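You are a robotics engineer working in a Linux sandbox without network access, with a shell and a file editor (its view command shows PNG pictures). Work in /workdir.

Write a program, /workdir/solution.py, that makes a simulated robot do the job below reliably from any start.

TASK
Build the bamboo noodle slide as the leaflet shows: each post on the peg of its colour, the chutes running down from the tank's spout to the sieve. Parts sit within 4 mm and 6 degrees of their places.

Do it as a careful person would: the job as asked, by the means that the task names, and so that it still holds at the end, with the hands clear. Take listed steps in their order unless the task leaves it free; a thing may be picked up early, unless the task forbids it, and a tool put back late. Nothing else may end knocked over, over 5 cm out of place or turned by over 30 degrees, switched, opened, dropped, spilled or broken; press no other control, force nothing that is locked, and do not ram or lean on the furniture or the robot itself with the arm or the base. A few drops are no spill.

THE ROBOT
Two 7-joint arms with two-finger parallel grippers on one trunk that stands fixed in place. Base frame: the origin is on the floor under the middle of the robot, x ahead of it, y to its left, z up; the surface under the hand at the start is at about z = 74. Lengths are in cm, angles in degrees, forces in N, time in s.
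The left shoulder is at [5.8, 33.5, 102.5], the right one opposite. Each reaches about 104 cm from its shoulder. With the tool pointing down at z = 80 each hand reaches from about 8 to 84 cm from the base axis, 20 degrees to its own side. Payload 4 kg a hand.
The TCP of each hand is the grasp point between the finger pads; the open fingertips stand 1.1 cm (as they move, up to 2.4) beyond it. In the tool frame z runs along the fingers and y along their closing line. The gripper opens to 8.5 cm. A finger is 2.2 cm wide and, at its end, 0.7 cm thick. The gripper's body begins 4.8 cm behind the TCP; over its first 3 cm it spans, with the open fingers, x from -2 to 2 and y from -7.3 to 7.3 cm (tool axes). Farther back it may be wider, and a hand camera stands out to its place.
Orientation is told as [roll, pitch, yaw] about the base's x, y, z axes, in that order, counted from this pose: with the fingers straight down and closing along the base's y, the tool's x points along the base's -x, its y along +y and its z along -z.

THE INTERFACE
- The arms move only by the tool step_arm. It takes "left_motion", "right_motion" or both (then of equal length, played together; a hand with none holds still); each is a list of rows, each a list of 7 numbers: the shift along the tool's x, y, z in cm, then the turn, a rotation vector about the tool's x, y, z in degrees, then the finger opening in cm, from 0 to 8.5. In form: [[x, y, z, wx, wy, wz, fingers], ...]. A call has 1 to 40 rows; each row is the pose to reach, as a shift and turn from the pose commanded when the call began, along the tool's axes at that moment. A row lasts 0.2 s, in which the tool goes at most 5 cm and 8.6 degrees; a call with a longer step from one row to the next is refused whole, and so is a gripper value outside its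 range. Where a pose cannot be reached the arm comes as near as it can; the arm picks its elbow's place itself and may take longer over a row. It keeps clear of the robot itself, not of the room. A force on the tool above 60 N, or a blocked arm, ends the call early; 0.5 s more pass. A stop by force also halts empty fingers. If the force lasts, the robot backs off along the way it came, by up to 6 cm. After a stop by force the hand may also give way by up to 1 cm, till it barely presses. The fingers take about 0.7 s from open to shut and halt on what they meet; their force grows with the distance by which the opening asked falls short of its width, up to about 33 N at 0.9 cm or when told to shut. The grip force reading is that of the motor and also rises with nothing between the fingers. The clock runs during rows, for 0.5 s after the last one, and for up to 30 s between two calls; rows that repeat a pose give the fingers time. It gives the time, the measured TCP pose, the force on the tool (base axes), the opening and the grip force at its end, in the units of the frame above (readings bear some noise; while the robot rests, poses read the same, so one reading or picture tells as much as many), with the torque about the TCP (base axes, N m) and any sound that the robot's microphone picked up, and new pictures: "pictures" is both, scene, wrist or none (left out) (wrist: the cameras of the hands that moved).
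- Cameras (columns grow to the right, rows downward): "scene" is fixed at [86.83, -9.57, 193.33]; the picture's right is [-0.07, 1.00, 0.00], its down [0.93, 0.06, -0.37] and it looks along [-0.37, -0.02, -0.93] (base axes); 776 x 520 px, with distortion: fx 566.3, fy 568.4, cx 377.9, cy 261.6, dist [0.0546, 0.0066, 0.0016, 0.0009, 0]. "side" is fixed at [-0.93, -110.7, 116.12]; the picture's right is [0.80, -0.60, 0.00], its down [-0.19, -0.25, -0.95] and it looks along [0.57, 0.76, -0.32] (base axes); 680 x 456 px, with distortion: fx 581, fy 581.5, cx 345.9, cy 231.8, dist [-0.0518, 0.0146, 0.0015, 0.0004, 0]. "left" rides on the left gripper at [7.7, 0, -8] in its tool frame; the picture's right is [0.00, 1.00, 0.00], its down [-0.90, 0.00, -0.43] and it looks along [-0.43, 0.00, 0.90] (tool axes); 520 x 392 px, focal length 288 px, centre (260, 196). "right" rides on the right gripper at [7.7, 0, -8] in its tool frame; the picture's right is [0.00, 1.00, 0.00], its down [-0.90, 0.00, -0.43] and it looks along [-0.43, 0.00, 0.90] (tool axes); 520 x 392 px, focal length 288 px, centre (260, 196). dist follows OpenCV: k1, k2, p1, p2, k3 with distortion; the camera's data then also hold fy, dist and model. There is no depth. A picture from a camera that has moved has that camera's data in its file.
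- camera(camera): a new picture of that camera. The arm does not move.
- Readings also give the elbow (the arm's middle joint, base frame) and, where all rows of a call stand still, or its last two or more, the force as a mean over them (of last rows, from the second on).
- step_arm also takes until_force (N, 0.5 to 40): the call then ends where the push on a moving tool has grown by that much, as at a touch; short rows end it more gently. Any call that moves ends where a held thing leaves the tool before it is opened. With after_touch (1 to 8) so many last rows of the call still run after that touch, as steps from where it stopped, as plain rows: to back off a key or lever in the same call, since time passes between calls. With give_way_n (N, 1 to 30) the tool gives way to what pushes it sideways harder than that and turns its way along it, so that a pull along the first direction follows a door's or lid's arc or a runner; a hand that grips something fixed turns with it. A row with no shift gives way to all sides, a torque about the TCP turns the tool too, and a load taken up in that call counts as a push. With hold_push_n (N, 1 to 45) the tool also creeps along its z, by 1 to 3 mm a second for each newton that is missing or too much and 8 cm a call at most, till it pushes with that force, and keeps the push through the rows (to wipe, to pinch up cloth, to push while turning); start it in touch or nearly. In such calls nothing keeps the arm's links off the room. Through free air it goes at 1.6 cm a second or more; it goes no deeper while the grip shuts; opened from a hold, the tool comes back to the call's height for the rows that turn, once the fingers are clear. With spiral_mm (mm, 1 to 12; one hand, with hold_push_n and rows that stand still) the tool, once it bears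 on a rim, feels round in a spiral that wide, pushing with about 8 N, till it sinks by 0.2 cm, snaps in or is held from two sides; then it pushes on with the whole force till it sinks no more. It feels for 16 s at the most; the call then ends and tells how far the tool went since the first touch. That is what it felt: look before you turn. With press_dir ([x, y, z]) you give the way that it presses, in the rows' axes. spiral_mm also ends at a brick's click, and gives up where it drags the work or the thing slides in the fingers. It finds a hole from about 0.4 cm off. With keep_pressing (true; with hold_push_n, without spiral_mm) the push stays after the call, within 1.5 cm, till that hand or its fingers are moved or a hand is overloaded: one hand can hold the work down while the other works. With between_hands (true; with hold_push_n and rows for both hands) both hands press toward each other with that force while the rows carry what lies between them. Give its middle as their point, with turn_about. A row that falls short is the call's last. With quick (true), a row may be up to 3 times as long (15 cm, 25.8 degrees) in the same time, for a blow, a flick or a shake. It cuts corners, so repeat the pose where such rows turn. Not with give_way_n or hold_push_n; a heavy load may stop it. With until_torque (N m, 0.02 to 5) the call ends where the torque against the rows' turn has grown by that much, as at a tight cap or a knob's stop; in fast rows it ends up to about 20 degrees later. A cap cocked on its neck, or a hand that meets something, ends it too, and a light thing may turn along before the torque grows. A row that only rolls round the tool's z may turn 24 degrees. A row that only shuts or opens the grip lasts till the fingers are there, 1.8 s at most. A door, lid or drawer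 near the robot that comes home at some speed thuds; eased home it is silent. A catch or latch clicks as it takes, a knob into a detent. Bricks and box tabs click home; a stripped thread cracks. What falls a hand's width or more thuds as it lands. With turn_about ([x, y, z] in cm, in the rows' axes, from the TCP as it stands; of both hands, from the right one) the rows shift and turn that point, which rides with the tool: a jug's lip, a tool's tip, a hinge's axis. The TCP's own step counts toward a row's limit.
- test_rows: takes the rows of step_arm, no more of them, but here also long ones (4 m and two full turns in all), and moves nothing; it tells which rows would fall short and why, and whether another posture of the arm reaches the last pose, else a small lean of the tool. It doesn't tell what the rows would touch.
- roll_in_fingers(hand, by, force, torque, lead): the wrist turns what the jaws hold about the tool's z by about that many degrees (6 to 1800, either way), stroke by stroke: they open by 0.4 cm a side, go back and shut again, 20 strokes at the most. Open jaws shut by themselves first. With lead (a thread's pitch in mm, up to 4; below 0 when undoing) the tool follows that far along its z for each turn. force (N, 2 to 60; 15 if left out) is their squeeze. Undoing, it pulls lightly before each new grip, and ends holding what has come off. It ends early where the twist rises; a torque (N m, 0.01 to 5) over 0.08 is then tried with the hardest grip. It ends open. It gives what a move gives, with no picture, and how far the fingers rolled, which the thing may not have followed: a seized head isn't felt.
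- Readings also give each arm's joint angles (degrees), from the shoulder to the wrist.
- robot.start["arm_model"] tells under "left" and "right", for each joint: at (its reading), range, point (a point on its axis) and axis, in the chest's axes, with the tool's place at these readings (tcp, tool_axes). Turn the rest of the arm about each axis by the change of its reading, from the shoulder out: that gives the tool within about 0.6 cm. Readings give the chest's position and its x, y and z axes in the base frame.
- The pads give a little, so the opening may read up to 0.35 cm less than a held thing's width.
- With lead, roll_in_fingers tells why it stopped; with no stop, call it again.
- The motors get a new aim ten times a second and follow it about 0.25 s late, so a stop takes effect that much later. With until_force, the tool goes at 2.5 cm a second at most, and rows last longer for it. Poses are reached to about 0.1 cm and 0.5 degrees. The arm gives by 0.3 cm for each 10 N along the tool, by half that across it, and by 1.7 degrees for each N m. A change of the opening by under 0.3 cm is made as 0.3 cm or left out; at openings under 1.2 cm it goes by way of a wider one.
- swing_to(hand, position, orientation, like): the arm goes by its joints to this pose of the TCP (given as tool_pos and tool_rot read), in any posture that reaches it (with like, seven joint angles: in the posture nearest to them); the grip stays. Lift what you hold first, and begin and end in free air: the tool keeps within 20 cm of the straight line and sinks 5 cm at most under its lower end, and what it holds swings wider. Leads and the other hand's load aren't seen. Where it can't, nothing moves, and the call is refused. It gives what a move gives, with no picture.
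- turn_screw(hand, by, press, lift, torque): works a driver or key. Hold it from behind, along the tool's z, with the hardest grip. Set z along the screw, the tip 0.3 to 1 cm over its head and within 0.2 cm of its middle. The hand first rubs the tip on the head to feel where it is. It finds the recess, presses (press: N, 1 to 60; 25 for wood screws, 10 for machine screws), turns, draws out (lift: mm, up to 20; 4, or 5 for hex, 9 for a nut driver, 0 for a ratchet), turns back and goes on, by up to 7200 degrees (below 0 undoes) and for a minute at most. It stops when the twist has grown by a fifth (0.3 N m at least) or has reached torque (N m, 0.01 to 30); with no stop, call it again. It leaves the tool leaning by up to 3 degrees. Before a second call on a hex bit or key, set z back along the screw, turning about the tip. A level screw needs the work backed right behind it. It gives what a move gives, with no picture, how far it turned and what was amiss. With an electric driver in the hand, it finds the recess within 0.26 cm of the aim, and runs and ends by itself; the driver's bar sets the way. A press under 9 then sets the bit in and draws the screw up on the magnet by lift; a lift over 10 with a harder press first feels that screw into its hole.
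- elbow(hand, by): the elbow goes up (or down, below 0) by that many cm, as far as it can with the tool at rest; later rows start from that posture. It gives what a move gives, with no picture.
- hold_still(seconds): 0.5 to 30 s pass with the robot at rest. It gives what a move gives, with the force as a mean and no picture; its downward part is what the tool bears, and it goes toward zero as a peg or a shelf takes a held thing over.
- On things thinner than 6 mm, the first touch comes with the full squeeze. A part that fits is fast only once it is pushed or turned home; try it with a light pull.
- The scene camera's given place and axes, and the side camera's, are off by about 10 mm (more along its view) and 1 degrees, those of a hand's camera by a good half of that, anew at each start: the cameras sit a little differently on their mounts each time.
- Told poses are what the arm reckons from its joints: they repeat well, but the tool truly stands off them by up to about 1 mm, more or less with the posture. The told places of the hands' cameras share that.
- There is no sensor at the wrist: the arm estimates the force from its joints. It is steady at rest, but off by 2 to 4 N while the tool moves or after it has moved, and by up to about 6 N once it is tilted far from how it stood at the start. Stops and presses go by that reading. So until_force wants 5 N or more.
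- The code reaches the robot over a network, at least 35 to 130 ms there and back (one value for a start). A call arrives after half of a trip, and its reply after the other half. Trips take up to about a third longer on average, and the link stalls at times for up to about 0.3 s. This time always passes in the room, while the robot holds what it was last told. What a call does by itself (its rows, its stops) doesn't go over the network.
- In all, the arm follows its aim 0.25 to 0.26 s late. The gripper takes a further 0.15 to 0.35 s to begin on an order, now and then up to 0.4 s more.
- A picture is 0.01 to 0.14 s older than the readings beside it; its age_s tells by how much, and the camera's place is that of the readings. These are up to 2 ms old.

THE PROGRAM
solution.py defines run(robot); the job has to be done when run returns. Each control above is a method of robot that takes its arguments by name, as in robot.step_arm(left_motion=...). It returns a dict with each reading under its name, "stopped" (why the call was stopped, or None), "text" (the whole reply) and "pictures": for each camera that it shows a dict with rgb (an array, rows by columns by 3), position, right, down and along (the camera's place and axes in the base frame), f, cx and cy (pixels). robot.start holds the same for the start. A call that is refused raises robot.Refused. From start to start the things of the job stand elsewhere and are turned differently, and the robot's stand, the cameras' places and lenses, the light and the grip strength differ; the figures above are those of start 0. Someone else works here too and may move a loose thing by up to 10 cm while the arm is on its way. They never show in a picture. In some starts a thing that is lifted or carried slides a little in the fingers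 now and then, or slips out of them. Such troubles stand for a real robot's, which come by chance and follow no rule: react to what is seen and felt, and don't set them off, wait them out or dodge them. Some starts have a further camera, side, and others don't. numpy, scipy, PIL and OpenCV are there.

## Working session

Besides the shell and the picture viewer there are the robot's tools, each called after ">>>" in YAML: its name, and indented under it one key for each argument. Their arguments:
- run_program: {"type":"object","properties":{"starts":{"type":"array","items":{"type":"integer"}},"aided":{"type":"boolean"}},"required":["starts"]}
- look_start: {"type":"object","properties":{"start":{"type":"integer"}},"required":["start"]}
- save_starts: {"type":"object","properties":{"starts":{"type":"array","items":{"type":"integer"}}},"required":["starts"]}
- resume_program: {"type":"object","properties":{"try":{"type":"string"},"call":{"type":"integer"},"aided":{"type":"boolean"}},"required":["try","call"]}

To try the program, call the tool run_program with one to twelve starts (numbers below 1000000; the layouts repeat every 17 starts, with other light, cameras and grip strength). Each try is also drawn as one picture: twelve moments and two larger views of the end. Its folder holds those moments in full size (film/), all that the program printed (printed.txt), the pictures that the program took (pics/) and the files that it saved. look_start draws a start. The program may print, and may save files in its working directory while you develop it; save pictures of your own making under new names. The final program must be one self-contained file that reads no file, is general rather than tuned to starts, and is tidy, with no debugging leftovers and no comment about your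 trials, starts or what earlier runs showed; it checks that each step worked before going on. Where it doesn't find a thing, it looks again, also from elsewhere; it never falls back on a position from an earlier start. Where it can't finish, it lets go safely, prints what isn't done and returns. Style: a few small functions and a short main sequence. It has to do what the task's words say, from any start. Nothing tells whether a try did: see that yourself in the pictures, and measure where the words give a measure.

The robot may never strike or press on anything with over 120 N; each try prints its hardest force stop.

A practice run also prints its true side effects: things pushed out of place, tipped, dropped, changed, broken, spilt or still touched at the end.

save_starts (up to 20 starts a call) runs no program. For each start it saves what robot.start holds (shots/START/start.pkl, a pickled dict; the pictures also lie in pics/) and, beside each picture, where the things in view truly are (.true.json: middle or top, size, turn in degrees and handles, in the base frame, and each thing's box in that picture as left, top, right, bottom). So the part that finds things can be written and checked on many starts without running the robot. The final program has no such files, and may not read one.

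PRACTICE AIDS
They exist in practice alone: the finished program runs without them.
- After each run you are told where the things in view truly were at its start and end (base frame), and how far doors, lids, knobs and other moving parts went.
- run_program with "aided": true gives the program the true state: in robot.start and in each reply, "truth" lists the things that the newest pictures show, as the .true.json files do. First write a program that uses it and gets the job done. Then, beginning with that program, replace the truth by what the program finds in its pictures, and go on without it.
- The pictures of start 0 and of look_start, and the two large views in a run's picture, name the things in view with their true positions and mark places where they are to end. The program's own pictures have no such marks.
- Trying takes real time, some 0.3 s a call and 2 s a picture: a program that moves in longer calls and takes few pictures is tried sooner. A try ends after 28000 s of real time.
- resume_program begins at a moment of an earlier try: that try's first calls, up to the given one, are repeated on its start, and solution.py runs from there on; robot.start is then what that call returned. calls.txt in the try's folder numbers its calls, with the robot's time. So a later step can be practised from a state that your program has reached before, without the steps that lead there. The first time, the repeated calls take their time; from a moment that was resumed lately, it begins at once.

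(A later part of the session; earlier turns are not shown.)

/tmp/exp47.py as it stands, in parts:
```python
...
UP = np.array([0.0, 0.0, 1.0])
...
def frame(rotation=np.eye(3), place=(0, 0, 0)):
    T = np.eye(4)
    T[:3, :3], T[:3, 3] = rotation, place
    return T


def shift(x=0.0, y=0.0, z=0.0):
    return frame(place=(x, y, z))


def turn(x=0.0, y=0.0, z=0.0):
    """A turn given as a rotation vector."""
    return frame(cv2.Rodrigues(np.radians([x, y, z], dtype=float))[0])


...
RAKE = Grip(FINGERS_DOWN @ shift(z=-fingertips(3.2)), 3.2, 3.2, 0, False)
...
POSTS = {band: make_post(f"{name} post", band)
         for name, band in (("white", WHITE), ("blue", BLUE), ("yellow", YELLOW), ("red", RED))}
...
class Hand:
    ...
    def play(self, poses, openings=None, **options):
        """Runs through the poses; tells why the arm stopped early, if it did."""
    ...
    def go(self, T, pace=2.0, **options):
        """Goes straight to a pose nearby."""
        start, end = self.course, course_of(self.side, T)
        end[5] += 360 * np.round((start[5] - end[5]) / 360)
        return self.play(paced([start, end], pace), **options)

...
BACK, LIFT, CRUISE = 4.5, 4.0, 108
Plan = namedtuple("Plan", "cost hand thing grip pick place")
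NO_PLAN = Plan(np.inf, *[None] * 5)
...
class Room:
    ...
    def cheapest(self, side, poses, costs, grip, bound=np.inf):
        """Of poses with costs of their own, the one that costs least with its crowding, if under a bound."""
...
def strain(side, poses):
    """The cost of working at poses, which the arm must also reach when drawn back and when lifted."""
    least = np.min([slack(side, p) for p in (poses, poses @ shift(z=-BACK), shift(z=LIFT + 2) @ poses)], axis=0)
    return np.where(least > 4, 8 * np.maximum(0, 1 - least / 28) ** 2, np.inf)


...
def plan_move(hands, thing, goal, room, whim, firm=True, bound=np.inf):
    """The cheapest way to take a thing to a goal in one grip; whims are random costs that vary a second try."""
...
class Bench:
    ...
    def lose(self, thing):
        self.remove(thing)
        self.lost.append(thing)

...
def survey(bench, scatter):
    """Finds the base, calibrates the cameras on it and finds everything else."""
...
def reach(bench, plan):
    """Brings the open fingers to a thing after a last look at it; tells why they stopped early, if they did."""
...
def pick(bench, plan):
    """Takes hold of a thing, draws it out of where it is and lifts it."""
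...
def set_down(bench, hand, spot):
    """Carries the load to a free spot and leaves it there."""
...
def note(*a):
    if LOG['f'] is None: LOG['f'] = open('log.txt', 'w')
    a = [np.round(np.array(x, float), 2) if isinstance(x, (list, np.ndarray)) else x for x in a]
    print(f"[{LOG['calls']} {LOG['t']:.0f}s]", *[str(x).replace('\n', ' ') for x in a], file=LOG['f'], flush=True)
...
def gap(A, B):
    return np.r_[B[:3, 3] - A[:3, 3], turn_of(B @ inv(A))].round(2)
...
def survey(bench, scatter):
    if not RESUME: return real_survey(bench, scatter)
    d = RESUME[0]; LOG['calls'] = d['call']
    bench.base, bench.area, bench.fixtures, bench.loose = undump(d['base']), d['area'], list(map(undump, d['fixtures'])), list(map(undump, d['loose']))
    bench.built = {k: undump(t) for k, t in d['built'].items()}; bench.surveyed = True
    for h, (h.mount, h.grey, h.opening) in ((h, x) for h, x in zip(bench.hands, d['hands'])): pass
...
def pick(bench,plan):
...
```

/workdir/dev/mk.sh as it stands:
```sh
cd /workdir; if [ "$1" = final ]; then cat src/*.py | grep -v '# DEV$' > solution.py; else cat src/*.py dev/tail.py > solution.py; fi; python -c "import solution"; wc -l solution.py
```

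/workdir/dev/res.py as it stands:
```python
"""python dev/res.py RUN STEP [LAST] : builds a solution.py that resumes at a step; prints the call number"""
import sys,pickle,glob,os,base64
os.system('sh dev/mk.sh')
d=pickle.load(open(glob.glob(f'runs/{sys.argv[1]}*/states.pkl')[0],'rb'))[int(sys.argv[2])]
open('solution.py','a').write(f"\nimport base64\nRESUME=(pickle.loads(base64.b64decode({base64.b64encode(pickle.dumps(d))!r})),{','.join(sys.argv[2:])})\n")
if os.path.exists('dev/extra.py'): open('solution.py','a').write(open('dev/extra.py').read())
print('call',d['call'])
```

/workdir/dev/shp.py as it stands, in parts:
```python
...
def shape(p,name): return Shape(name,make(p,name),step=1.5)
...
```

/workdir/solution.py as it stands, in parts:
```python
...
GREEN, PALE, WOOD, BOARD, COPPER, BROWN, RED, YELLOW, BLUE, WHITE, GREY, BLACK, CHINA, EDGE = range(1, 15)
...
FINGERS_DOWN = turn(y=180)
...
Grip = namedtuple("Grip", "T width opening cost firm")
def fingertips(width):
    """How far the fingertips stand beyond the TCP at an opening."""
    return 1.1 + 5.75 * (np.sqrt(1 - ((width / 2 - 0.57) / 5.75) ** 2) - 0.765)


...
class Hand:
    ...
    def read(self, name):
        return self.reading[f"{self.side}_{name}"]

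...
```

```bash
cd /workdir; cat src/c_sight.py | sed -n 1,320p; grep -n "RESUME" /tmp/exp47.py | cut -c1-200; tail -40 /tmp/exp47.py | cut -c1-260
```

```text
# ---------------------------------------------------------------- pictures

# For each paint: hue, saturation, spread along and across the hue, log brightness and its spread, contrast with
# the surroundings and its spread, and how common the paint is.
COLOURS = np.array([
    (76, 0.43, 0.10, 0.060, 4.50, 0.45, -0.05, 0.35, 1.0),
    (46, 0.28, 0.07, 0.022, 5.10, 0.45, 0.25, 0.35, 1.0),
    (34, 0.38, 0.08, 0.022, 4.85, 0.40, 0.00, 0.25, 1.0),
    (24, 0.41, 0.06, 0.018, 5.20, 0.22, 0.00, 0.12, 3.0),
    (23, 0.60, 0.08, 0.035, 4.70, 0.40, 0.10, 0.35, 0.3),
    (22, 0.26, 0.08, 0.020, 4.65, 0.30, -0.20, 0.30, 3.0),
    (5, 0.56, 0.08, 0.040, 4.90, 0.45, 0.00, 0.30, 0.3),
    (45, 0.60, 0.08, 0.028, 4.90, 0.45, 0.10, 0.30, 0.3),
    (226, 0.40, 0.12, 0.050, 4.70, 0.50, -0.10, 0.35, 0.3),
    (30, 0.03, 0.05, 0.025, 5.25, 0.35, 0.35, 0.25, 1.0),
    (30, 0.01, 0.05, 0.030, 4.95, 0.30, 0.00, 0.12, 3.0),
    (30, 0.05, 0.12, 0.060, 3.70, 0.55, -0.20, 0.45, 2.0)])
CELL, BORDER = 0.5, 50
gripper_of = lru_cache(64)(make_gripper)


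def features(rgb):
    """Two opponent colour axes, log brightness and contrast for each pixel."""
    r, g, b = np.moveaxis(rgb, -1, 0)
    top = rgb.max(-1) + 8
    around = cv2.medianBlur(np.clip(top[::2, ::2], 0, 255).astype("u1"), 15)
    around = cv2.resize(around, top.shape[::-1]).astype("f4")
    return (r - (g + b) / 2) / top, 0.866 * (g - b) / top, np.log(top), np.log(top / around)


def paint_odds(rgb):
    """How likely each paint is at each pixel, from 0 to 255."""
    a, b, light, contrast = features(rgb)
    odds = [np.full_like(a, 2e-3)]
    for hue, saturation, along, across, bright, bright_by, lift, lift_by, share in COLOURS.astype("f4"):
        cos, sin = np.cos(np.radians(hue)), np.sin(np.radians(hue))
        off = (((a * cos + b * sin - saturation) / along) ** 2 + ((b * cos - a * sin) / across) ** 2
               + ((light - bright) / bright_by) ** 2 + ((contrast - lift) / lift_by) ** 2)
        odds.append(share / (along * across * bright_by * lift_by) * (1 + off / 8) ** -6)
    odds = np.array(odds) / sum(odds)
    odds[WOOD] += 0.4 * odds[PALE]
    odds[PALE] += 0.8 * odds[WHITE] * (light > 5.45)
    slope = np.hypot(*np.gradient(light)) + np.hypot(*np.gradient(a)) + np.hypot(*np.gradient(b))
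    edge = cv2.dilate(slope ** 4 / (slope ** 4 + 0.04 ** 4), np.ones((3, 3)))
    return (255 * np.array([*odds, odds[WHITE] + odds[GREY], edge]).clip(0, 1)).astype("u1")


def grey_of(pictures):
    """The colour that grey has in a camera's pictures."""
    pixels = np.vstack([rgb[::4, ::4].reshape(-1, 3) for rgb in pictures]).astype(float)
    pixels = pixels[(pixels.min(1) > 85) & (pixels.max(1) < 245)]
    tints, grey = pixels / pixels.mean(1, keepdims=True), np.ones(3)
    for reach in (0.16, 0.12, 0.08, 0.08):
        grey = np.median(tints[norm(tints - grey, axis=1) < reach], axis=0)
    return grey


class View:
    """A picture from a hand's camera."""

    def __init__(self, hand, picture):
        axes = Rotation.from_matrix(np.c_[picture["right"], picture["down"], picture["along"]])
        self.hand, self.told, self.raw = hand, frame(axes.as_matrix(), picture["position"]), picture["rgb"]
        self.focal, self.middle = picture["f"], np.array([picture["cx"], picture["cy"]]) - 0.5
        self.size = np.array(self.raw.shape[1::-1])
        self.gripper = Thing(gripper_of(round(min(hand.read("gripper_width"), 8.5), 1)), hand.pose)

    @property
    def T(self):
        return self.told @ self.hand.mount

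    @cached_property
    def rgb(self):
        return cv2.GaussianBlur((self.raw / self.hand.grey).astype("f4"), (0, 0), 0.7)

    @cached_property
    def odds(self):
        return paint_odds(self.rgb)

    def project(self, points):
        """Pixels and depths of points; those behind the camera land outside the picture."""
        own = (points - self.T[:3, 3]) @ self.T[:3, :3]
        depth = np.maximum(own[..., 2:], 1e-3)
        return own[..., :2] / depth * self.focal + self.middle, depth[..., 0]

    def inside(self, spots, margin=2):
        return ((spots > margin) & (spots < self.size - 1 - margin)).all(-1)

    def rays(self, spots):
        return unit(np.c_[(spots - self.middle) / self.focal, np.ones(len(spots))]) @ self.T[:3, :3].T

    def cast(self, things, spots):
        """What the pixels should show; the camera's own gripper is the last owner."""
        return cast([*things, self.gripper], self.T[:3, 3], self.rays(spots))

    def chance(self, paints, spots):
        column, row = np.moveaxis(np.clip(np.rint(spots), 0, self.size - 1).astype(int), -1, 0)
        return self.odds[paints % FACE, row, column] / 255

    def flattened(self, image, plane, cells, beyond=0):
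        """An image of this view laid on a grid of cells along a frame's x (rows) and y (columns)."""
        lens = np.array([[self.focal, 0, self.middle[0]], [0, self.focal, self.middle[1]], [0, 0, 1]])
        warp = lens @ (inv(self.T) @ plane)[:3, [1, 0, 3]] * (CELL, CELL, 1)
        return cv2.warpPerspective(image, warp, cells[::-1], borderValue=beyond,
                                   flags=cv2.WARP_INVERSE_MAP | cv2.INTER_NEAREST)

    def faces(self, thing):
        spot, depth = self.project(thing.centre)
        return depth > 2 and self.inside(spot, -0.7 * self.focal * thing.shape.radius / depth)


# ---------------------------------------------------------------- fitting a model to pictures

Outline = namedtuple("Outline", "view points along paints worth")
TRIALS = np.random.default_rng(0).normal(size=(400, 6)) * np.linspace(0, 1, 400)[:, None] ** 0.3


def across(view, points, along):
    """The pixels of edge points and the edges' normals there."""
    spots = view.project(points)[0]
    return spots, unit(view.project(points + 0.01 * along)[0] - spots) @ [[0, -1], [1, 0]]


def outline(view, things, others):
    """The edges of things that a view should show, with the paints on their two sides."""
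    eye = view.T[:3, 3]
    ranges = [norm(t.centre - eye) for t in things]
    edges = [t.edges(eye, (3 + t.shape.radius / 6) * np.clip(far / 28, 0.4, 1) * far / view.focal)
             for t, far in zip(things, ranges)]
    points, along = (np.vstack(column) for column in zip(*edges))
    seen = view.inside(view.project(points)[0], 4)
    points, along = points[seen], along[seen]
    spots, normals = across(view, points, along)
    sides = view.cast([*things, *others], np.vstack([spots - 0.2 * normals, spots + 0.2 * normals]))
    depth, paint, owner = (values.reshape(2, -1) for values in sides)
    keep = ((paint[0] != paint[1]) | (owner[0] != owner[1])) & (owner < len(things) + len(others)).all(0)
    keep &= (depth.min(0) > norm(points - eye, axis=1) - 0.6) & ((owner >= 0) & (owner < len(things))).any(0)
    paints, normals = paint[:, keep] % FACE, normals[keep]
    alike = ((normals @ normals[::5].T) ** 16).sum(1) / (len(normals) / 5 + 1)
    worth = np.where(paints[0] == paints[1], 0.5, 1) * (0.3 / np.maximum(alike, 0.12)) ** 0.8
    return Outline(view, points[keep], along[keep], paints, worth)


def crossings(line, spots, normals, reach):
    """For each edge point: the three offsets along its normal that look most like that edge, and how much so."""
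    offsets = np.arange(-reach - 1, reach + 1.1, 0.5)
    probe = spots[:, None] + offsets[:, None] * normals[:, None]
    beside = 1.2 * (normals @ [[0, -1], [1, 0]])[:, None]
    rgb = sum(cv2.remap(line.view.rgb, (probe + k * beside).astype("f4"), None, cv2.INTER_CUBIC,
                        borderMode=cv2.BORDER_REPLICATE) for k in (-1, 0, 1)) / 3
    slope = norm(rgb[:, 2:] - rgb[:, :-2], axis=2)
    before, here, after, probe = slope[:, :-2], slope[:, 1:-1], slope[:, 2:], probe[:, 2:-2]
    likeness = ((here >= before) & (here > after)) * here ** 2 / (here ** 2 + 8 ** 2)
    for sign, own, other in ((-1, *line.paints), (1, *line.paints[::-1])):
        chance = line.view.chance(np.where(own > 0, own, other)[:, None], probe + sign * 1.6 * normals[:, None])
        likeness = likeness * (0.3 + 0.7 * np.sqrt(np.where(own[:, None] > 0, chance, 1 - chance)))
    exact = offsets[2:-2] + 0.25 * (before - after) / np.minimum(before - 2 * here + after, -1e-6)
    best = np.argsort(-likeness, axis=1)[:, :3]
    return np.take_along_axis(exact, best, 1), np.take_along_axis(likeness, best, 1)


def evidence_of(line, change, axes, reach):
    """How the edge points' offsets follow a small motion along and about the axes, and where their edges may be."""
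    view, points = line.view, moved(change, line.points)
    spots, normals = across(view, points, line.along @ change[:3, :3].T)
    depth = view.project(points)[1][:, None]
    pull = np.c_[normals * view.focal, -((spots - view.middle) * normals).sum(1)] / depth @ view.T[:3, :3].T
    gain = np.c_[pull @ axes[:3, :3], np.radians(np.cross(points - axes[:3, 3], pull)) @ axes[:3, :3]]
    pixels = int(np.clip(2.5 * np.percentile(norm(gain * reach, axis=1), 80), 3, 40))
    return gain, *crossings(line, spots, normals, pixels), line.worth


def agreement(gain, offsets, likeness, step, blur):
    """How well each edge candidate agrees with a motion."""
    return likeness * np.exp(-0.5 * ((offsets - (step @ gain.T)[..., None]) / blur) ** 2)


def fit(things, views, others, spread, axes=None):
    """The motion that lays the things' edges on those in the views, and the share of edges that then match.

    The spread says how far the things may be off, along and about the axes (the room's, at their centre).
    """
    axes = shift(*things[0].centre) if axes is None else axes
    spread, total, change, match = np.array(spread, float), np.zeros(6), SAME, 0.0
    for stage in range(3):
        if stage < 2:
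            placed, drawn = [thing.after(change) for thing in things], change
            lines = [outline(view, shown, others) for view in views if (shown := list(filter(view.faces, placed)))]
            lines = [line for line in lines if len(line.points) > 5]
            if sum(len(line.points) for line in lines) < 15:
                return SAME, 0.0
        here = change @ axes
        found = [evidence_of(line, change @ inv(drawn), here, spread * (1, 0.2, 0)[stage]) for line in lines]
        gain, offsets, likeness, worth = (np.concatenate(column) for column in zip(*found))
        step, blur = np.zeros(6), (2.5, 1.5, 0.8)[stage]
        if stage == 0:
            few = slice(None, None, len(gain) // 300 + 1)
            blur = max(1.5, 0.35 * np.median(norm(gain * spread, axis=1)))
            scores = agreement(gain[few], offsets[few], likeness[few], TRIALS * spread, blur).max(2) @ worth[few]
            step = TRIALS[np.argmax(scores * (1 - 0.01 * (TRIALS ** 2).sum(1)))] * spread
        for blur in np.geomspace(blur, 0.8, 8):
            fits = agreement(gain, offsets, likeness, step, blur) + 1e-9
            target = (fits * offsets).sum(1) / fits.sum(1)
            weight = worth * fits.sum(1) / (fits.sum(1) + 0.15) / max(blur, 1.5) ** 2
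            step = np.linalg.solve((gain.T * weight) @ gain + np.diag(spread ** -2),
                                   gain.T @ (weight * target) - total / spread ** 2)
        total += step
        change = here @ shift(*step[:3]) @ turn(*step[3:]) @ inv(axes)
        match = np.average(agreement(gain, offsets, likeness, step, 1.0).max(1), weights=worth)
    return change, match


def colour_match(thing, views, others):
    """How well the pixels that a thing should cover have its colours; small patches count almost as large ones."""
    sums, counts = np.full(FACE, 1.5), np.full(FACE, 4.0)
    for view in filter(lambda view: view.faces(thing), views):
        spots = view.project(thing.skin[::len(thing.shape.skin) // 400 + 1])[0]
        spots = 0.92 * spots + 0.08 * spots.mean(0)
        spots = spots[view.inside(spots)]
        _, paint, owner = view.cast([thing, *others], spots)
        paint, spots = paint[owner == 0] % FACE, spots[owner == 0]
        sums += np.bincount(paint, np.sqrt(view.chance(paint, spots)), FACE)
        counts += np.bincount(paint, minlength=FACE)
    return np.average((sums / counts)[thing.shape.paints], weights=counts[thing.shape.paints] ** 0.25)


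def colour_lead(thing, rival, views, others):
    """How much better a thing explains the colours than a rival pose of it does, at the pixels where they differ."""
    leads, skins = [np.zeros(30)], np.vstack([thing.skin, rival.skin])
    for view in filter(lambda view: view.faces(thing), views):
        spots = np.unique(np.rint(view.project(skins)[0] / 3), axis=0) * 3
        spots = spots[view.inside(spots)]
        paints = np.array([view.cast([each, *others], spots)[1] % FACE for each in (thing, rival)])
        own, other = np.where(paints > 0, np.sqrt(view.chance(paints, spots)), 0.3)
        leads.append((own - other)[paints[0] != paints[1]])
    return np.concatenate(leads).mean()


# ---------------------------------------------------------------- searching the table


@lru_cache
def template(shape, rest):
    """Groups of points that show from above on a resting shape, each with its paint and its weight."""
    thing, rng, seen = Thing(shape, shape.rests[rest]), np.random.default_rng(1), []
    aims = thing.centre + rng.uniform(-1, 1, (5, 4000, 3)) * (shape.radius + 1.5)
    eyes = thing.centre + 90 * unit(np.array([(0, 0, 2), (1, 0, 2), (-1, 0, 2), (0, 1, 2), (0, -1, 2)]))
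    for eye, rays in zip(eyes, unit(aims - eyes[:, None])):
        depth, paint, _ = cast([thing], eye, rays)
        seen.append(np.c_[eye + rays * np.minimum(depth, 200)[:, None], paint % FACE][paint % FACE % BLACK > 0])
    seen = rng.permutation(np.vstack(seen))
    counts = np.bincount(seen[:, 3].astype(int))
    groups = [(paint, seen[seen[:, 3] == paint][:50, :3], counts[paint] ** 0.3 / (counts ** 0.3).sum())
              for paint in np.flatnonzero(counts)]
    rims = rng.permutation(thing.edges(eyes[0], 0.3)[0])
    rims = rims[cast([thing], eyes[0], unit(rims - eyes[0]))[0] > norm(rims - eyes[0], axis=1) - 0.2][:50]
    gap = cKDTree(thing.skin[:, :2]).query(aims[0, :, :2])[0]
    around = np.c_[aims[0, (gap > 0.7) & (gap < 1.5), :2][:40], np.full(40, np.median(rims[:, 2]))]
    return groups + [(EDGE, rims, 0.6), (EDGE, around, -0.3), (counts.argmax(), around, -0.3)]


class Evidence:
    """How much of each paint the views show at the points of a grid, where known things leave them open."""

    def __init__(self, views, known, low, high):
        self.corner = np.array(low) - BORDER * CELL
        self.cells = tuple(((np.array(high) - low) / CELL).astype(int) + 2 * BORDER)
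        self.views, self.floors, self.layers = views, [], {}
        for view in views:
            spots = np.stack(np.meshgrid(*[np.arange(1, n, 3.0) for n in view.size]), -1)
            depth, _, owner = view.cast(known, spots.reshape(-1, 2))
            height = view.T[2, 3] + view.rays(spots.reshape(-1, 2))[:, 2] * np.minimum(depth, 500)
            covers = np.array([bool(thing.shape.grips) for thing in known] + [True, False])
            floor = np.where(covers[owner], 999, np.where(owner < 0, 0, height)).reshape(spots.shape[:2])
            self.floors.append(cv2.resize(cv2.dilate(floor.astype("f4"), np.ones((2, 2))), tuple(view.size),
                                          interpolation=cv2.INTER_NEAREST))

    def layer(self, paint, z):
        """The mean chance of a paint at a height; paint 0 gives which views see each point."""
        if (paint, z) not in self.layers:
            grid = shift(*self.corner, z), self.cells
            if paint == 0:
                layer = np.array([v.flattened(f, *grid, 999) < z + 1.5 for v, f in zip(self.views, self.floors)])
            else:
                shown = np.sqrt(np.array([v.flattened(v.odds[paint], *grid) for v in self.views], "f4") / 255)
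                layer = (shown * self.layer(0, z)).sum(0) / (self.layer(0, z).sum(0, dtype="f4") + 0.3)
            self.layers[paint, z] = layer
        return self.layers[paint, z]

    def table(self):
        """The near right and far left corners of the grey top."""
        grey = self.layer(CHINA, TABLE_TOP)[BORDER:-BORDER, BORDER:-BORDER] > 0.6
        right, left = np.flatnonzero(grey[28:96].mean(0) > 0.5)[[0, -1]]
        near = np.argmax(grey[:, right:left].mean(1) > 0.5)
        return self.corner + CELL * (BORDER + np.array([(near, right), (len(grey), left)]))

    def candidates(self, shape, rest, height, count):
        """The poses in which a shape resting at a height best explains the colours."""
        upright = shape.is_round and abs(shape.rests[rest][2, 2]) > 0.99
        yaws = 360 * spaced(360, 360 if upright else min(15, 60 / shape.radius))
        rows, columns = np.array(self.cells) - 2 * BORDER
        scores = np.zeros((len(yaws), rows, columns), "f4")
        for (paint, points, weight), (score, yaw) in itertools.product(template(shape, rest), zip(scores, yaws)):
            cells = np.rint(moved(shift(z=height) @ turn(z=yaw), points) / CELL).astype(int) + (BORDER, BORDER, 0)
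            total = np.zeros_like(score)
            for row, column, level in cells:
                total += self.layer(paint, level * CELL)[row:row + rows, column:column + columns]
            score += weight / len(points) * total
        peaks = np.argwhere(scores == ndimage.maximum_filter(scores, (3, 7, 7), mode=("wrap", "nearest", "nearest")))
        peaks = peaks[np.argsort(-scores[tuple(peaks.T)])[:count]]
        return [shift(*self.corner + CELL * (peak[1:] + BORDER), height) @ turn(z=yaws[peak[0]]) @ shape.rests[rest]
                for peak in peaks]
2027:RESUME = None
2033:    if RESUME and len(RESUME) > 2 and index > RESUME[2]: raise SystemExit
2040:    if not RESUME: return real_survey(bench, scatter)
2041:    d = RESUME[0]; LOG['calls'] = d['call']
2054:RESUME=(pickle.loads(base64.b64decode(b'gASVUxEAAAAAAAB9lCiMBGNhbGyUS7SMBGJhc2WUaAKMFm51bXB5Ll9jb3JlLm11bHRpYXJyYXmUjAxfcmVjb25zdHJ1Y3SUk5SMBW51bXB5lIwHbmRhcnJheZSTlEsAhZRDAWKUh5RSlChLAUsESwSGlGg
2055:RESUME[0]['call']=194;RESUME[0]['hands'][0]=(*RESUME[0]['hands'][0][:2],8.5);RESUME[0]['loose']=[t for t in RESUME[0]['loose'] if t[0]!='blue post']
def checkpoint(bench, index):
    if RESUME and len(RESUME) > 2 and index > RESUME[2]: raise SystemExit
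    if index in STATES: return
    STATES[index] = dict(call=LOG['calls'], base=dump(bench.base), area=bench.area, fixtures=list(map(dump, bench.fixtures)), loose=list(map(dump, bench.loose)),
        built={k: dump(t) for k, t in bench.built.items()}, hands=[(h.mount, h.grey, h.opening) for h in bench.hands])
    pickle.dump(STATES, open('states.pkl', 'wb'))
    note('STEP', index)
def survey(bench, scatter):
    if not RESUME: return real_survey(bench, scatter)
    d = RESUME[0]; LOG['calls'] = d['call']
    bench.base, bench.area, bench.fixtures, bench.loose = undump(d['base']), d['area'], list(map(undump, d['fixtures'])), list(map(undump, d['loose']))
    bench.built = {k: undump(t) for k, t in d['built'].items()}; bench.surveyed = True
    for h, (h.mount, h.grey, h.opening) in ((h, x) for h, x in zip(bench.hands, d['hands'])): pass
real_run = run
def run(robot):
    t = time.process_time()
    try: real_run(Proxy(robot))
    except BaseException: note('CRASH', traceback.format_exc()); print(traceback.format_exc()[-600:])
    note('cpu', time.process_time() - t)
    pickle.dump(LOG['snaps'], open('snaps.pkl', 'wb'))

import base64
RESUME=(pickle.loads(base64.b64decode(b'gASVUxEAAAAAAAB9lCiMBGNhbGyUS7SMBGJhc2WUaAKMFm51bXB5Ll9jb3JlLm11bHRpYXJyYXmUjAxfcmVjb25zdHJ1Y3SUk5SMBW51bXB5lIwHbmRhcnJheZSTlEsAhZRDAWKUh5RSlChLAUsESwSGlGgGjAVkdHlwZZSTlIwCZjiUiYiHlFKUKEsDjAE8lE5OTkr/////Sv////9LAHSUYolD
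RESUME[0]['call']=194;RESUME[0]['hands'][0]=(*RESUME[0]['hands'][0][:2],8.5);RESUME[0]['loose']=[t for t in RESUME[0]['loose'] if t[0]!='blue post']
real_pick=pick
def pick(bench,plan):
    if plan.thing.T[2,2]>.5: return real_pick(bench,plan)
    hand=plan.hand;post=plan.thing
    for bite in (0.1,-0.05,-0.2,-0.35):
        gs=grips(shift(z=5.8)@turn(y=90),2.38,(bite,),(0,),(0,180),gap=0.4,firm=False)
        poses=np.array([post.T@s@g.T for g in gs[::2] for s in [turn(z=a) for a in range(0,360,3)]]);g=gs[0]
        room=bench.room(post);c,T=room.cheapest(hand.side,poses,strain(hand.side,poses)+np.array([angle(p[:3,2],-UP) for p in poses]),g)
        if T is None: note('none',bite);continue
        stop=reach(bench,Plan(0,hand,post,g,T,T));p0=hand.pose;hand.set_fingers(1.18)
        note('pinch',bite,stop,angle(T[:3,2],-UP),hand.read('gripper_width'),hand.read('grip_force'),gap(p0,hand.pose),hand.read('contact_force'))
        hand.go(shift(z=1)@p0,1.5);hand.play([hand.pose]*15)
        note('lifted',hand.read('gripper_width'),hand.read('grip_force'));hand.look()
        hand.go(p0,.4,until_force=6);let_go(hand)
        post.T=settled(refit(post,[hand.look()],bench.things(post),(.5,.5,.1,1,1,3))[0],bench.things(post)).T
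    raise SystemExit
```

```bash
cd /workdir; export OMP_NUM_THREADS=1 OPENBLAS_NUM_THREADS=1
cat > dev/stage_roll.py <<'EOF'

real_advance = advance
STAGED = []
def push_post(bench, post, ahead, far):
    room, plans = bench.room(post), [NO_PLAN]
    behind = frame(np.c_[np.cross(ahead, UP), ahead, UP], post.centre) @ shift(0, -1.5, 0.2)
    poses = np.array([behind @ shift(x) @ turn(x=-10) @ turn(y=tilt) @ shift(y=-RAKE.width / 2 - 0.7) @ turn(z=flip) @ RAKE.T for x in (0,) for tilt in (0, -25, 25) for flip in (0, 180)])
    poses = np.array([behind @ turn(x=lean) @ shift(y=-RAKE.width / 2 - 0.7) @ turn(z=flip) @ RAKE.T for lean in (0, 10, 20) for flip in (0, 180)])
    for hand in bench.hands:
        cost, T = room.cheapest(hand.side, poses, strain(hand.side, poses) + np.arange(len(poses)) / 4, RAKE)
        plans += [] if T is None else [Plan(cost, hand, post, RAKE, T, shift(*far * ahead) @ T)]
    plan = min(plans, key=itemgetter(0))
    hand, stop = plan.hand, reach(bench, plan)
    hand.go(plan.place @ inv(plan.pick) @ hand.pose, 0.1, until_force=6)
    note('staged push', hand.reading['stopped'], gap(hand.pose, plan.place))
    hand.play([hand.pose] * 5)
    hand.go(shift(*-0.5 * ahead) @ hand.pose, 0.1)
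    hand.go(shift(z=LIFT) @ hand.pose, 0.6)
    bench.lose(post)
def advance(bench):
    if not STAGED:
        STAGED.append(1)
        survey(bench, 0)
        post = next(t for t in bench.loose if t.shape is POSTS[BAND])
        spot, ahead, far = WHERE(bench)
        spot = spot @ post.shape.rests[1]
        plan = plan_move(bench.hands, post, spot, bench.room(post), np.zeros, False)
        note('stage', plan.cost, spot[:3, 3])
        pick(bench, plan); set_down(bench, plan.hand, spot)
        push_post(bench, bench.loose[-1], ahead, far)
        note('STAGED')
        return
    return real_advance(bench)
EOF
grep -h "base " runs/030_start45/log.txt | head -2 | cut -c1-400; grep -c TROUBLE runs/030_start4[5-8]/log.txt; grep STEP runs/030_start45/log.txt
```

```text
[37 89s] base base [ 47.04 -24.06  75.7 ] yaw -90.0 tilt 0.0 [ 25.  -83.5  92.   35.5] leaflet [ 76.28 -24.2   87.46] yaw 0.7 tilt 0.0 post tray [46.07  7.36 74.95] yaw -0.0 tilt 0.0 chute tray [ 48.   -54.98  74.4 ] yaw 1.8 tilt 0.0
[44 136s] site #3 0.48 [ 0.05 -0.03  0.   -0.   -0.   -0.01] base [ 47.09 -24.09  75.71] yaw -90.0 tilt 0.0 
runs/030_start45/log.txt:0
runs/030_start46/log.txt:0
runs/030_start47/log.txt:12
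runs/030_start48/log.txt:1
[37 89s] STEP 0
[49 143s] STEP 1
[61 163s] STEP 2
[73 190s] STEP 3
[85 216s] STEP 4
[98 247s] STEP 5
[110 275s] STEP 6
[123 307s] STEP 7
[135 329s] STEP 8
[167 399s] STEP 9
[180 425s] STEP 10
[192 448s] STEP 11
[204 473s] STEP 12
[217 501s] STEP 13
[230 532s] STEP 14
[244 568s] STEP 15
[257 600s] STEP 16
[270 632s] STEP 17
```

```bash
cd /workdir; export OMP_NUM_THREADS=1 OPENBLAS_NUM_THREADS=1
python - <<'EOF'
s=open('dev/stage_roll.py').read()
s=s.replace("def push_post(bench, post, ahead, far):\n","def push_post(bench, post, ahead, far):\n    RAKE = Grip(FINGERS_DOWN @ shift(z=-fingertips(1.3)), 1.3, 1.3, 0, False)\n")
open('dev/stage_roll.py','w').write(s)
EOF
python dev/res.py 030_start45 10 10; cat dev/stage_roll.py >> solution.py
cat >> solution.py <<'EOF'
BAND = BLUE
def WHERE(bench):
    leaf = bench.fixtures[0]
    return leaf.T @ shift(-3.4, -3, 0) @ turn(z=90), leaf.T[:3, 0], 3.2
EOF
python -c "import solution"
```

```text
2051 solution.py
call 180
```

>>> resume_program:
  try: "030_start45"
  call: 180

```text
start 45: the program ran to its end; ended at 568 s after 48 calls; force stops 0; side effects: none; picture: runs/034_start45/film.png
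truly, at the start (base frame, cm): noodle slide base middle [47.0, -24.0, 75.7], turned -90.0 degrees; red-banded bamboo post middle [48.0, -3.0, 77.3], turned -125.0 degrees; red-banded bamboo post middle [73.4, 2.2, 76.5], turned -145.0 degrees; yellow-banded bamboo post middle [51.0, 4.2, 79.2], turned -90.0 degrees; yellow-banded bamboo post middle [29.7, -19.8, 78.4], turned 52.0 degrees; blue-banded bamboo post middle [51.0, 10.4, 81.1], turned -90.0 degrees; blue-banded bamboo post middle [57.8, 10.4, 81.1], turned -90.0 degrees; white-banded bamboo post middle [51.0, 16.6, 82.8], turned -90.0 degrees; white-banded bamboo post middle [57.8, 16.6, 82.8], turned -90.0 degrees; bamboo chute middle [46.5, -53.7, 77.2], turned 92.0 degrees; bamboo chute middle [53.3, -53.5, 77.2], turned 92.0 degrees; bamboo chute middle [60.1, -53.3, 77.2], turned -88.0 degrees; bamboo water tank middle [57.0, 28.0, 78.0], turned -80.0 degrees; cane spout middle [64.8, 17.1, 74.6], turned -3.0 degrees; tank lid middle [29.7, 5.9, 75.8], turned 2.0 degrees; striped dipping cup middle [44.9, 9.6, 77.1], turned 8.0 degrees
truly, at the end (base frame, cm): noodle slide base middle [47.0, -24.0, 75.7], turned -90.0 degrees; red-banded bamboo post middle [37.9, -33.1, 78.1], turned 177.0 degrees; red-banded bamboo post middle [37.9, -22.1, 78.1], turned -173.0 degrees; yellow-banded bamboo post middle [53.4, -34.5, 80.0], turned -90.0 degrees; yellow-banded bamboo post middle [42.4, -34.5, 80.0], turned 36.0 degrees; blue-banded bamboo post middle [55.2, -19.0, 81.9], turned -90.0 degrees; blue-banded bamboo post middle [66.7, -27.4, 75.2], turned -179.0 degrees; white-banded bamboo post middle [51.0, 16.6, 82.8], turned -90.0 degrees; white-banded bamboo post middle [57.8, 16.6, 82.8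], turned -90.0 degrees; bamboo chute middle [37.9, -27.7, 82.0], turned 90.0 degrees; bamboo chute middle [53.3, -53.5, 77.2], turned 92.0 degrees; bamboo chute middle [47.9, -34.5, 85.8], turned -180.0 degrees; bamboo water tank middle [57.0, 28.0, 78.0], turned -80.0 degrees; cane spout middle [64.8, 17.1, 74.6], turned -3.0 degrees; tank lid middle [29.7, 5.9, 75.8], turned 2.0 degrees; striped dipping cup middle [46.7, -28.0, 77.9], turned -38.0 degrees
ild(bench, robot.Refused)
    ~~~~~^^^^^^^^^^^^^^^^^^^^^^
  File "solution.py", line 1954, in build
    advance(bench)
    ~~~~~~~^^^^^^^
  File "solution.py", line 2088, in advance
    return real_advance(bench)
  File "solution.py", line 1924, in advance
    checkpoint(bench, bench.to_do()[0] if bench.to_do() else 18)  # DEV
    ~~~~~~~~~~^^^^^^^^^^^^^^^^^^^^^^^^^^^^^^^^^^^^^^^^^^^^^^^^^^
  File "solution.py", line 2033, in checkpoint
    if RESUME and len(RESUME) > 2 and index > RESUME[2]: raise SystemExit
                                                         ^^^^^^^^^^^^^^^^
SystemExit
```

```bash
cd /workdir; grep -v travel runs/034_start45/log.txt | cut -c1-250 | head -40
```

```text
[180 0s] stage 5.37806390181915 [ 65.1  -33.63  75.22]
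[182 434s] measure #1 0.65 [ 0.03  0.03  0.   -0.   -0.   -0.  ] blue post [57.88 10.45 81.1 ] yaw -180.0 tilt 0.0 
[184 439s] grasp None 2.32 2.38 43.1 [-0.07 -0.07  0.02 -0.02  0.08 -0.1 ]
[187 445s] load #2 0.69 [-0.16 -0.08  0.02 -0.09  0.84  0.53] 2.32 blue post [ 65.01 -27.23  77.78] yaw -179.5 tilt 91.1 
[189 450s] down [ 0.1  -0.02 -0.12 -0.24  0.02 -0.3 ]
[194 459s] measure #3 0.68 [ 0.04 -0.1   0.01 -0.09 -0.   -0.01] blue post [ 65.18 -27.47  75.21] yaw -179.5 tilt 90.4 
[196 468s] staged push stopped in row 25 (right hand): the force on the tool changed by as much as was asked; the commanded pose now lies on the row's line, as far along as the tool got [ 0.9   0.1  -0.12 -0.2   0.2   0.07]
[199 474s] STAGED
[205 489s] search 0.5 blue post [ 67.67 -27.41  75.16] yaw 102.2 tilt 89.9 
[205 489s] STEP 10
[205 489s] plan 10 right 3.5 blue post [ 67.67 -27.41  75.22] yaw 102.2 tilt 90.0 [ 66.38 -27.42  78.02   0.08 -10.    90.48] [ 63.38 -27.45  78.02   0.08 -10.    90.48] False
[207 515s] measure #4 0.57 [ 0.01  0.08  0.   -0.   -0.    0.28] blue post [ 67.64 -27.34  75.22] yaw 90.5 tilt 90.0 
[208 518s] roll None [ 0.01 -0.1  -0.05 -0.4  -0.11 -0.53] [-0.6  2.   0.2]
[209 521s] rolled None [-0.09 -0.06 -0.23 -0.3   0.2  -0.42] [0.5 0.6 2.5]
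[216 537s] search 0.6 blue post [ 66.76 -27.39  75.19] yaw -90.9 tilt 90.7 
[216 537s] plan 10 right 0.0 blue post [51.02 10.42 81.1 ] yaw 180.0 tilt 0.0 [ 51.02  10.42  85.32  -0.     0.   239.98] [ 55.28 -19.01  86.12  -0.     0.   270.04] False
[218 550s] measure #5 0.5 [ 0.04 -0.12 -0.    0.   -0.   -0.  ] blue post [51.06 10.3  81.1 ] yaw 180.0 tilt 0.0 
[220 554s] grasp None 2.39 2.38 42.9 [-0.07  0.1  -0.05 -0.01 -0.22  0.18]
[223 560s] load #6 0.28 [-0.06  0.12  0.06  0.58  0.48 -0.  ] 2.39 blue post [ 55.37 -19.13  85.99] yaw 180.0 tilt 0.8 
[223 560s] site #7 0.5 [ 0.02 -0.03  0.    0.    0.    0.08] base [ 47.07 -24.07  75.71] yaw -89.9 tilt 0.0 
[225 565s] touch True -0.05 [-1.8  2.5  1.6] [-0.05 -0.04 -0.05  0.01 -0.14 -0.24]
[228 568s] placed #8 10 0.41 [ 0.01 -0.04  0.    0.   -0.    0.  ] [ 0.01 -0.04  0.  ] blue post [ 55.31 -19.07  81.9 ] yaw -89.9 tilt 0.0 
[228 568s] CRASH Traceback (most recent call last):   File "solution.py", line 2048, in run     try: real_run(Proxy(robot))          ~~~~~~~~^^^^^^^^^^^^^^   File "solution.py", line 1983, in run     build(bench, robot.Refused)     ~~~~~^^^^^^^^^^^^^
[228 568s] cpu 39.067880578
```

```bash
cd /workdir; ls runs/034_start45/film runs/034_start45/pics | head -60; grep -E "^(207|208|209|210|211) " runs/034_start45/replies.txt | cut -c1-1100; sed -n 20,34p runs/034_start45/calls.txt
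```

```text
runs/034_start45/film:
00_0s.png
01_25s.png
02_43s.png
03_71s.png
04_136s.png
05_160s.png
06_207s.png
07_247s.png
08_307s.png
09_387s.png
10_459s.png
11_568s.png

runs/034_start45/pics:
215_right.json
215_right.png
218_right.json
218_right.png
223_right.json
223_right.png
228_right.json
228_right.png
231_right.json
231_right.png
238_right.json
238_right.png
240_right.json
240_right.png
243_right.json
243_right.png
245_right.json
245_right.png
251_right.json
251_right.png
253_right.json
253_right.png
255_right.json
255_right.png
258_right.json
258_right.png
263_right.json
263_right.png
268_right.json
268_right.png
207 camera {'camera': 'right'} 
208 step_arm {'right_motion': (10, [-0.03, -0.06, 4.41, -0.1, -0.14, -0.24, 3.2]), 'until_force': 8} time_s: 517.8 | left_tool_pos: [41.97, 62.02, 107.91] | left_tool_rot: [0.2, 0.2, 180.0] | left_contact_force: [-2.3, -0.5, 3.4] | left_torque: [0.2, -0.45, 0.02] | left_gripper_width: 8.51 | left_grip_force: 0.1 | left_joint angles: [-28.5, 20.9, 16.5, 75.1, -6.1, 84.9, 44.5] | left_elbow: [19.0, 40.7, 141.69] | right_tool_pos: [66.37, -27.32, 78.07] | right_tool_rot: [-9.9, -0.4, 91.0] | right_contact_force: [-0.6, 2.0, 0.2] | right_torque: [-0.31, -0.14, -0.01] | right_gripper_width: 3.23 | right_grip_force: 0.0 | right_joint angles: [12.0, 49.8, 11.6, 83.0, -13.7, 38.5, -84.3] | right_elbow: [37.59, -26.91, 129.47] | right joints allow a turn about the tool's z of: [120.0, -310.0] | chest position: [-0.0, 0.02, 102.49] | chest axes: [[1.0, 0.0, 0.0], [0.0, 1.0, 0.0], [0.0, 0.0, 1.0]]
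209 step_arm {'right_motion': (13, [-0.03, 2.96, -0.52, 0.0, -0.0, -0.0, 3.2]), 'until_force': 12} time_s: 521.0 | left_tool_pos: [41.96, 62.03, 107.92] | left_tool_rot: [0.2, 0.2, 180.0] | left_contact_force: [-2.4, -0.7, 3.3] | left_torque: [0.22, -0.45, 0.02] | left_gripper_width: 8.51 | left_grip_force: 0.0 | left_joint angles: [-28.5, 20.9, 16.5, 75.1, -6.1, 84.9, 44.5] | left_elbow: [19.0, 40.7, 141.69] | right_tool_pos: [63.47, -27.39, 78.25] | right_tool_rot: [-10.2, -0.3, 90.9] | right_contact_force: [0.5, 0.6, 2.5] | right_torque: [-0.22, 0.0, 0.03] | right_gripper_width: 3.23 | right_grip_force: 0.9 | right_joint angles: [12.6, 46.7, 11.5, 90.1, -13.9, 34.3, -83.8] | right_elbow: [36.1, -26.8, 131.19] | right joints allow a turn about the tool's z of: [130.0, -320.0] | chest position: [-0.01, 0.02, 102.49] | chest axes: [[1.0, 0.0, 0.0001], [0.0, 1.0, 0.0], [-0.0001, 0.0, 1.0]]
210 step_arm {'right_motion': (9, [-0.02, -0.71, -3.94, -0.0, -0.0, 0.0, 3.2])} time_s: 523.4 | left_tool_pos: [41.97, 62.02, 107.91] | left_tool_rot: [0.2, 0.2, 180.0] | left_contact_force: [-2.3, -0.5, 3.3] | left_torque: [0.18, -0.45, 0.01] | left_gripper_width: 8.51 | left_grip_force: 0.1 | left_joint angles: [-28.5, 20.9, 16.5, 75.1, -6.1, 84.9, 44.5] | left_elbow: [19.0, 40.7, 141.69] | right_tool_pos: [63.43, -27.32, 82.06] | right_tool_rot: [-10.0, -0.3, 90.9] | right_contact_force: [-0.4, 0.6, -0.3] | right_torque: [-0.16, -0.01, -0.06] | right_gripper_width: 3.23 | right_grip_force: 0.0 | right_joint angles: [13.5, 43.2, 12.8, 88.6, -13.0, 39.5, -84.6] | right_elbow: [34.19, -26.79, 133.09] | right joints allow a turn about the tool's z of: [120.0, -320.0] | chest position: [-0.0, 0.02, 102.49] | chest axes: [[1.0, 0.0, 0.0], [0.0, 1.0, 0.0], [0.0, 0.0, 1.0]]
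211 step_arm {'right_motion': (15, [3.9, -4.37, -13.95, -10.64, 6.49, 30.49, 8.5])} time_s: 527.1 | left_tool_pos: [41.97, 62.02, 107.92] | left_tool_rot: [0.2, 0.2, 180.0] | left_contact_force: [-2.4, -0.6, 3.1] | left_torque: [0.23, -0.44, 0.03] | left_gripper_width: 8.51 | left_grip_force: 0.1 | left_joint angles: [-28.5, 20.9, 16.5, 75.1, -6.1, 84.9, 44.5] | left_elbow: [19.0, 40.7, 141.69] | right_tool_pos: [65.33, -31.25, 96.53] | right_tool_rot: [0.0, 3.9, 60.0] | right_contact_force: [-2.0, 1.3, -0.1] | right_torque: [-0.19, -0.25, 0.19] | right_gripper_width: 8.51 | right_grip_force: 0.1 | right_joint angles: [13.5, 45.3, 24.3, 55.6, -13.5, 83.7, -113.9] | right_elbow: [35.39, -26.51, 131.9] | right joints allow a turn about the tool's z of: [70.0, -320.0] | chest position: [-0.0, 0.02, 102.49] | chest axes: [[1.0, 0.0, 0.0], [0.0, 1.0, 0.0], [0.0, 0.0, 1.0]]
20 40.9 s camera
21 43.3 s step_arm
22 43.4 s camera
23 49.4 s step_arm
24 49.5 s camera
25 51.9 s step_arm
26 52.0 s camera
27 54.6 s step_arm
28 54.7 s camera
29 63.2 s step_arm
30 63.3 s camera
31 71.4 s step_arm
32 71.5 s camera
33 78.3 s step_arm
34 83.0 s step_arm
```

View /workdir/runs/034_start45/film.png

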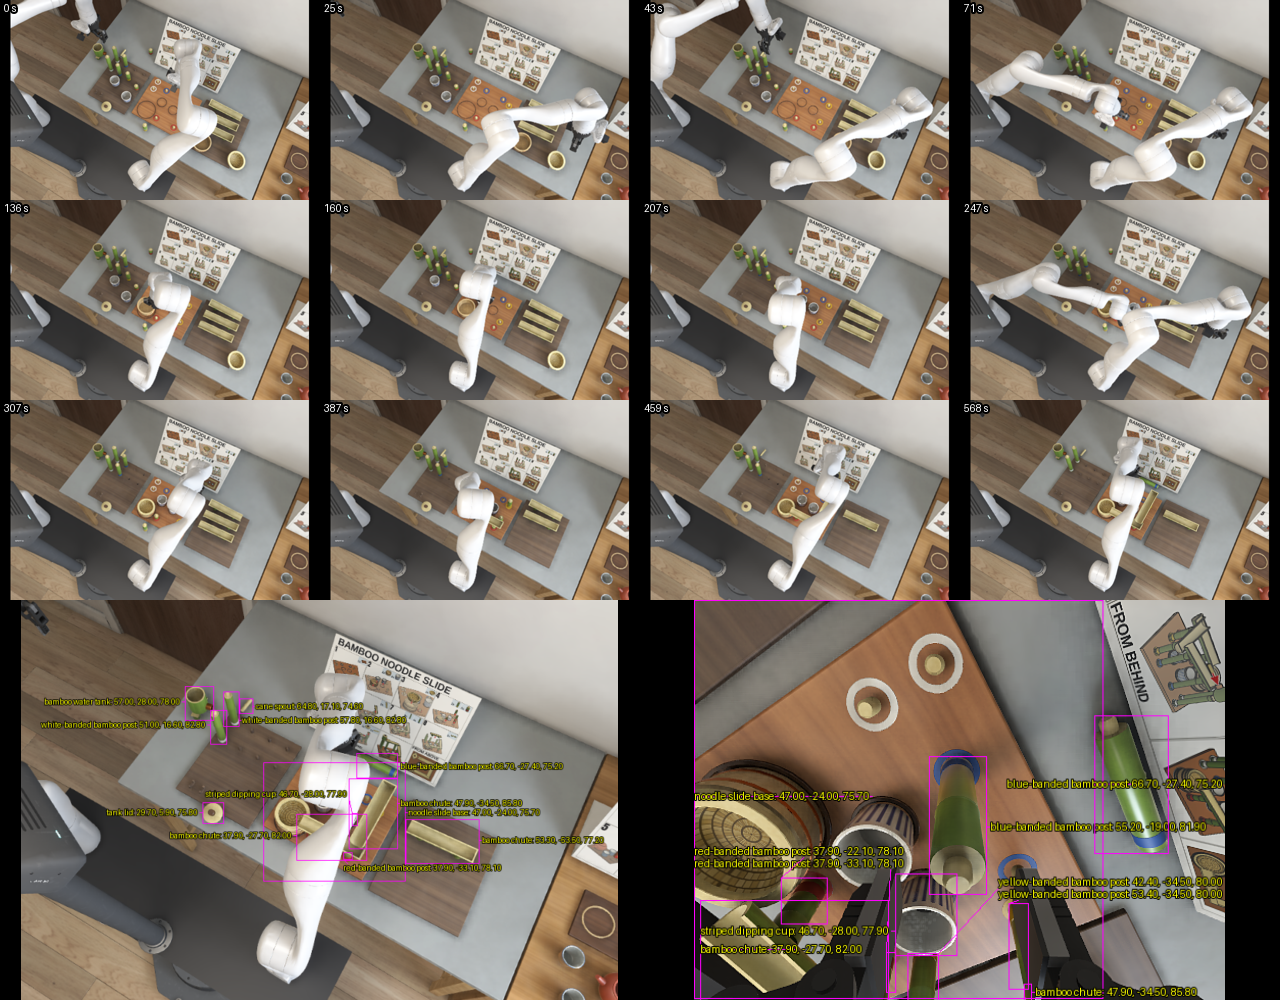

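```bash
cd /workdir; export OMP_NUM_THREADS=1 OPENBLAS_NUM_THREADS=1
python dev/res.py 030_start45 10 11; cat dev/stage_roll.py >> solution.py
cat >> solution.py <<'EOF'
BAND = BLUE
def WHERE(bench):
    leaf = bench.fixtures[0]
    return leaf.T @ shift(-3.4, -3, 0) @ turn(z=90), leaf.T[:3, 0], 3.2
EOF
python -c "import solution"
```

```text
2051 solution.py
call 180
```

>>> resume_program:
  try: "030_start45"
  call: 180

```text
start 45: the program ran to its end; ended at 607 s after 60 calls; force stops 0; side effects: none; picture: runs/035_start45/film.png
truly, at the start (base frame, cm): noodle slide base middle [47.0, -24.0, 75.7], turned -90.0 degrees; red-banded bamboo post middle [48.0, -3.0, 77.3], turned -125.0 degrees; red-banded bamboo post middle [73.4, 2.2, 76.5], turned -145.0 degrees; yellow-banded bamboo post middle [51.0, 4.2, 79.2], turned -90.0 degrees; yellow-banded bamboo post middle [29.7, -19.8, 78.4], turned 52.0 degrees; blue-banded bamboo post middle [51.0, 10.4, 81.1], turned -90.0 degrees; blue-banded bamboo post middle [57.8, 10.4, 81.1], turned -90.0 degrees; white-banded bamboo post middle [51.0, 16.6, 82.8], turned -90.0 degrees; white-banded bamboo post middle [57.8, 16.6, 82.8], turned -90.0 degrees; bamboo chute middle [46.5, -53.7, 77.2], turned 92.0 degrees; bamboo chute middle [53.3, -53.5, 77.2], turned 92.0 degrees; bamboo chute middle [60.1, -53.3, 77.2], turned -88.0 degrees; bamboo water tank middle [57.0, 28.0, 78.0], turned -80.0 degrees; cane spout middle [64.8, 17.1, 74.6], turned -3.0 degrees; tank lid middle [29.7, 5.9, 75.8], turned 2.0 degrees; striped dipping cup middle [44.9, 9.6, 77.1], turned 8.0 degrees
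truly, at the end (base frame, cm): noodle slide base middle [47.0, -24.0, 75.7], turned -90.0 degrees; red-banded bamboo post middle [37.9, -33.1, 78.1], turned 177.0 degrees; red-banded bamboo post middle [37.9, -22.1, 78.1], turned -173.0 degrees; yellow-banded bamboo post middle [53.4, -34.5, 80.0], turned -90.0 degrees; yellow-banded bamboo post middle [42.4, -34.5, 80.0], turned 36.0 degrees; blue-banded bamboo post middle [55.2, -19.0, 81.9], turned -90.0 degrees; blue-banded bamboo post middle [55.2, -30.0, 81.9], turned 58.0 degrees; white-banded bamboo post middle [51.0, 16.6, 82.8], turned -90.0 degrees; white-banded bamboo post middle [57.8, 16.6, 82.8], turned -90.0 degrees; bamboo chute middle [37.9, -27.7, 82.0], turned 90.0 degrees; bamboo chute middle [53.3, -53.5, 77.2], turned 92.0 degrees; bamboo chute middle [47.9, -34.5, 85.8], turned -180.0 degrees; bamboo water tank middle [57.0, 28.0, 78.0], turned -80.0 degrees; cane spout middle [64.8, 17.1, 74.6], turned -3.0 degrees; tank lid middle [29.7, 5.9, 75.8], turned 2.0 degrees; striped dipping cup middle [46.7, -28.0, 77.9], turned -38.0 degrees
ild(bench, robot.Refused)
    ~~~~~^^^^^^^^^^^^^^^^^^^^^^
  File "solution.py", line 1954, in build
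    advance(bench)
    ~~~~~~~^^^^^^^
  File "solution.py", line 2088, in advance
    return real_advance(bench)
  File "solution.py", line 1924, in advance
    checkpoint(bench, bench.to_do()[0] if bench.to_do() else 18)  # DEV
    ~~~~~~~~~~^^^^^^^^^^^^^^^^^^^^^^^^^^^^^^^^^^^^^^^^^^^^^^^^^^
  File "solution.py", line 2033, in checkpoint
    if RESUME and len(RESUME) > 2 and index > RESUME[2]: raise SystemExit
                                                         ^^^^^^^^^^^^^^^^
SystemExit
```

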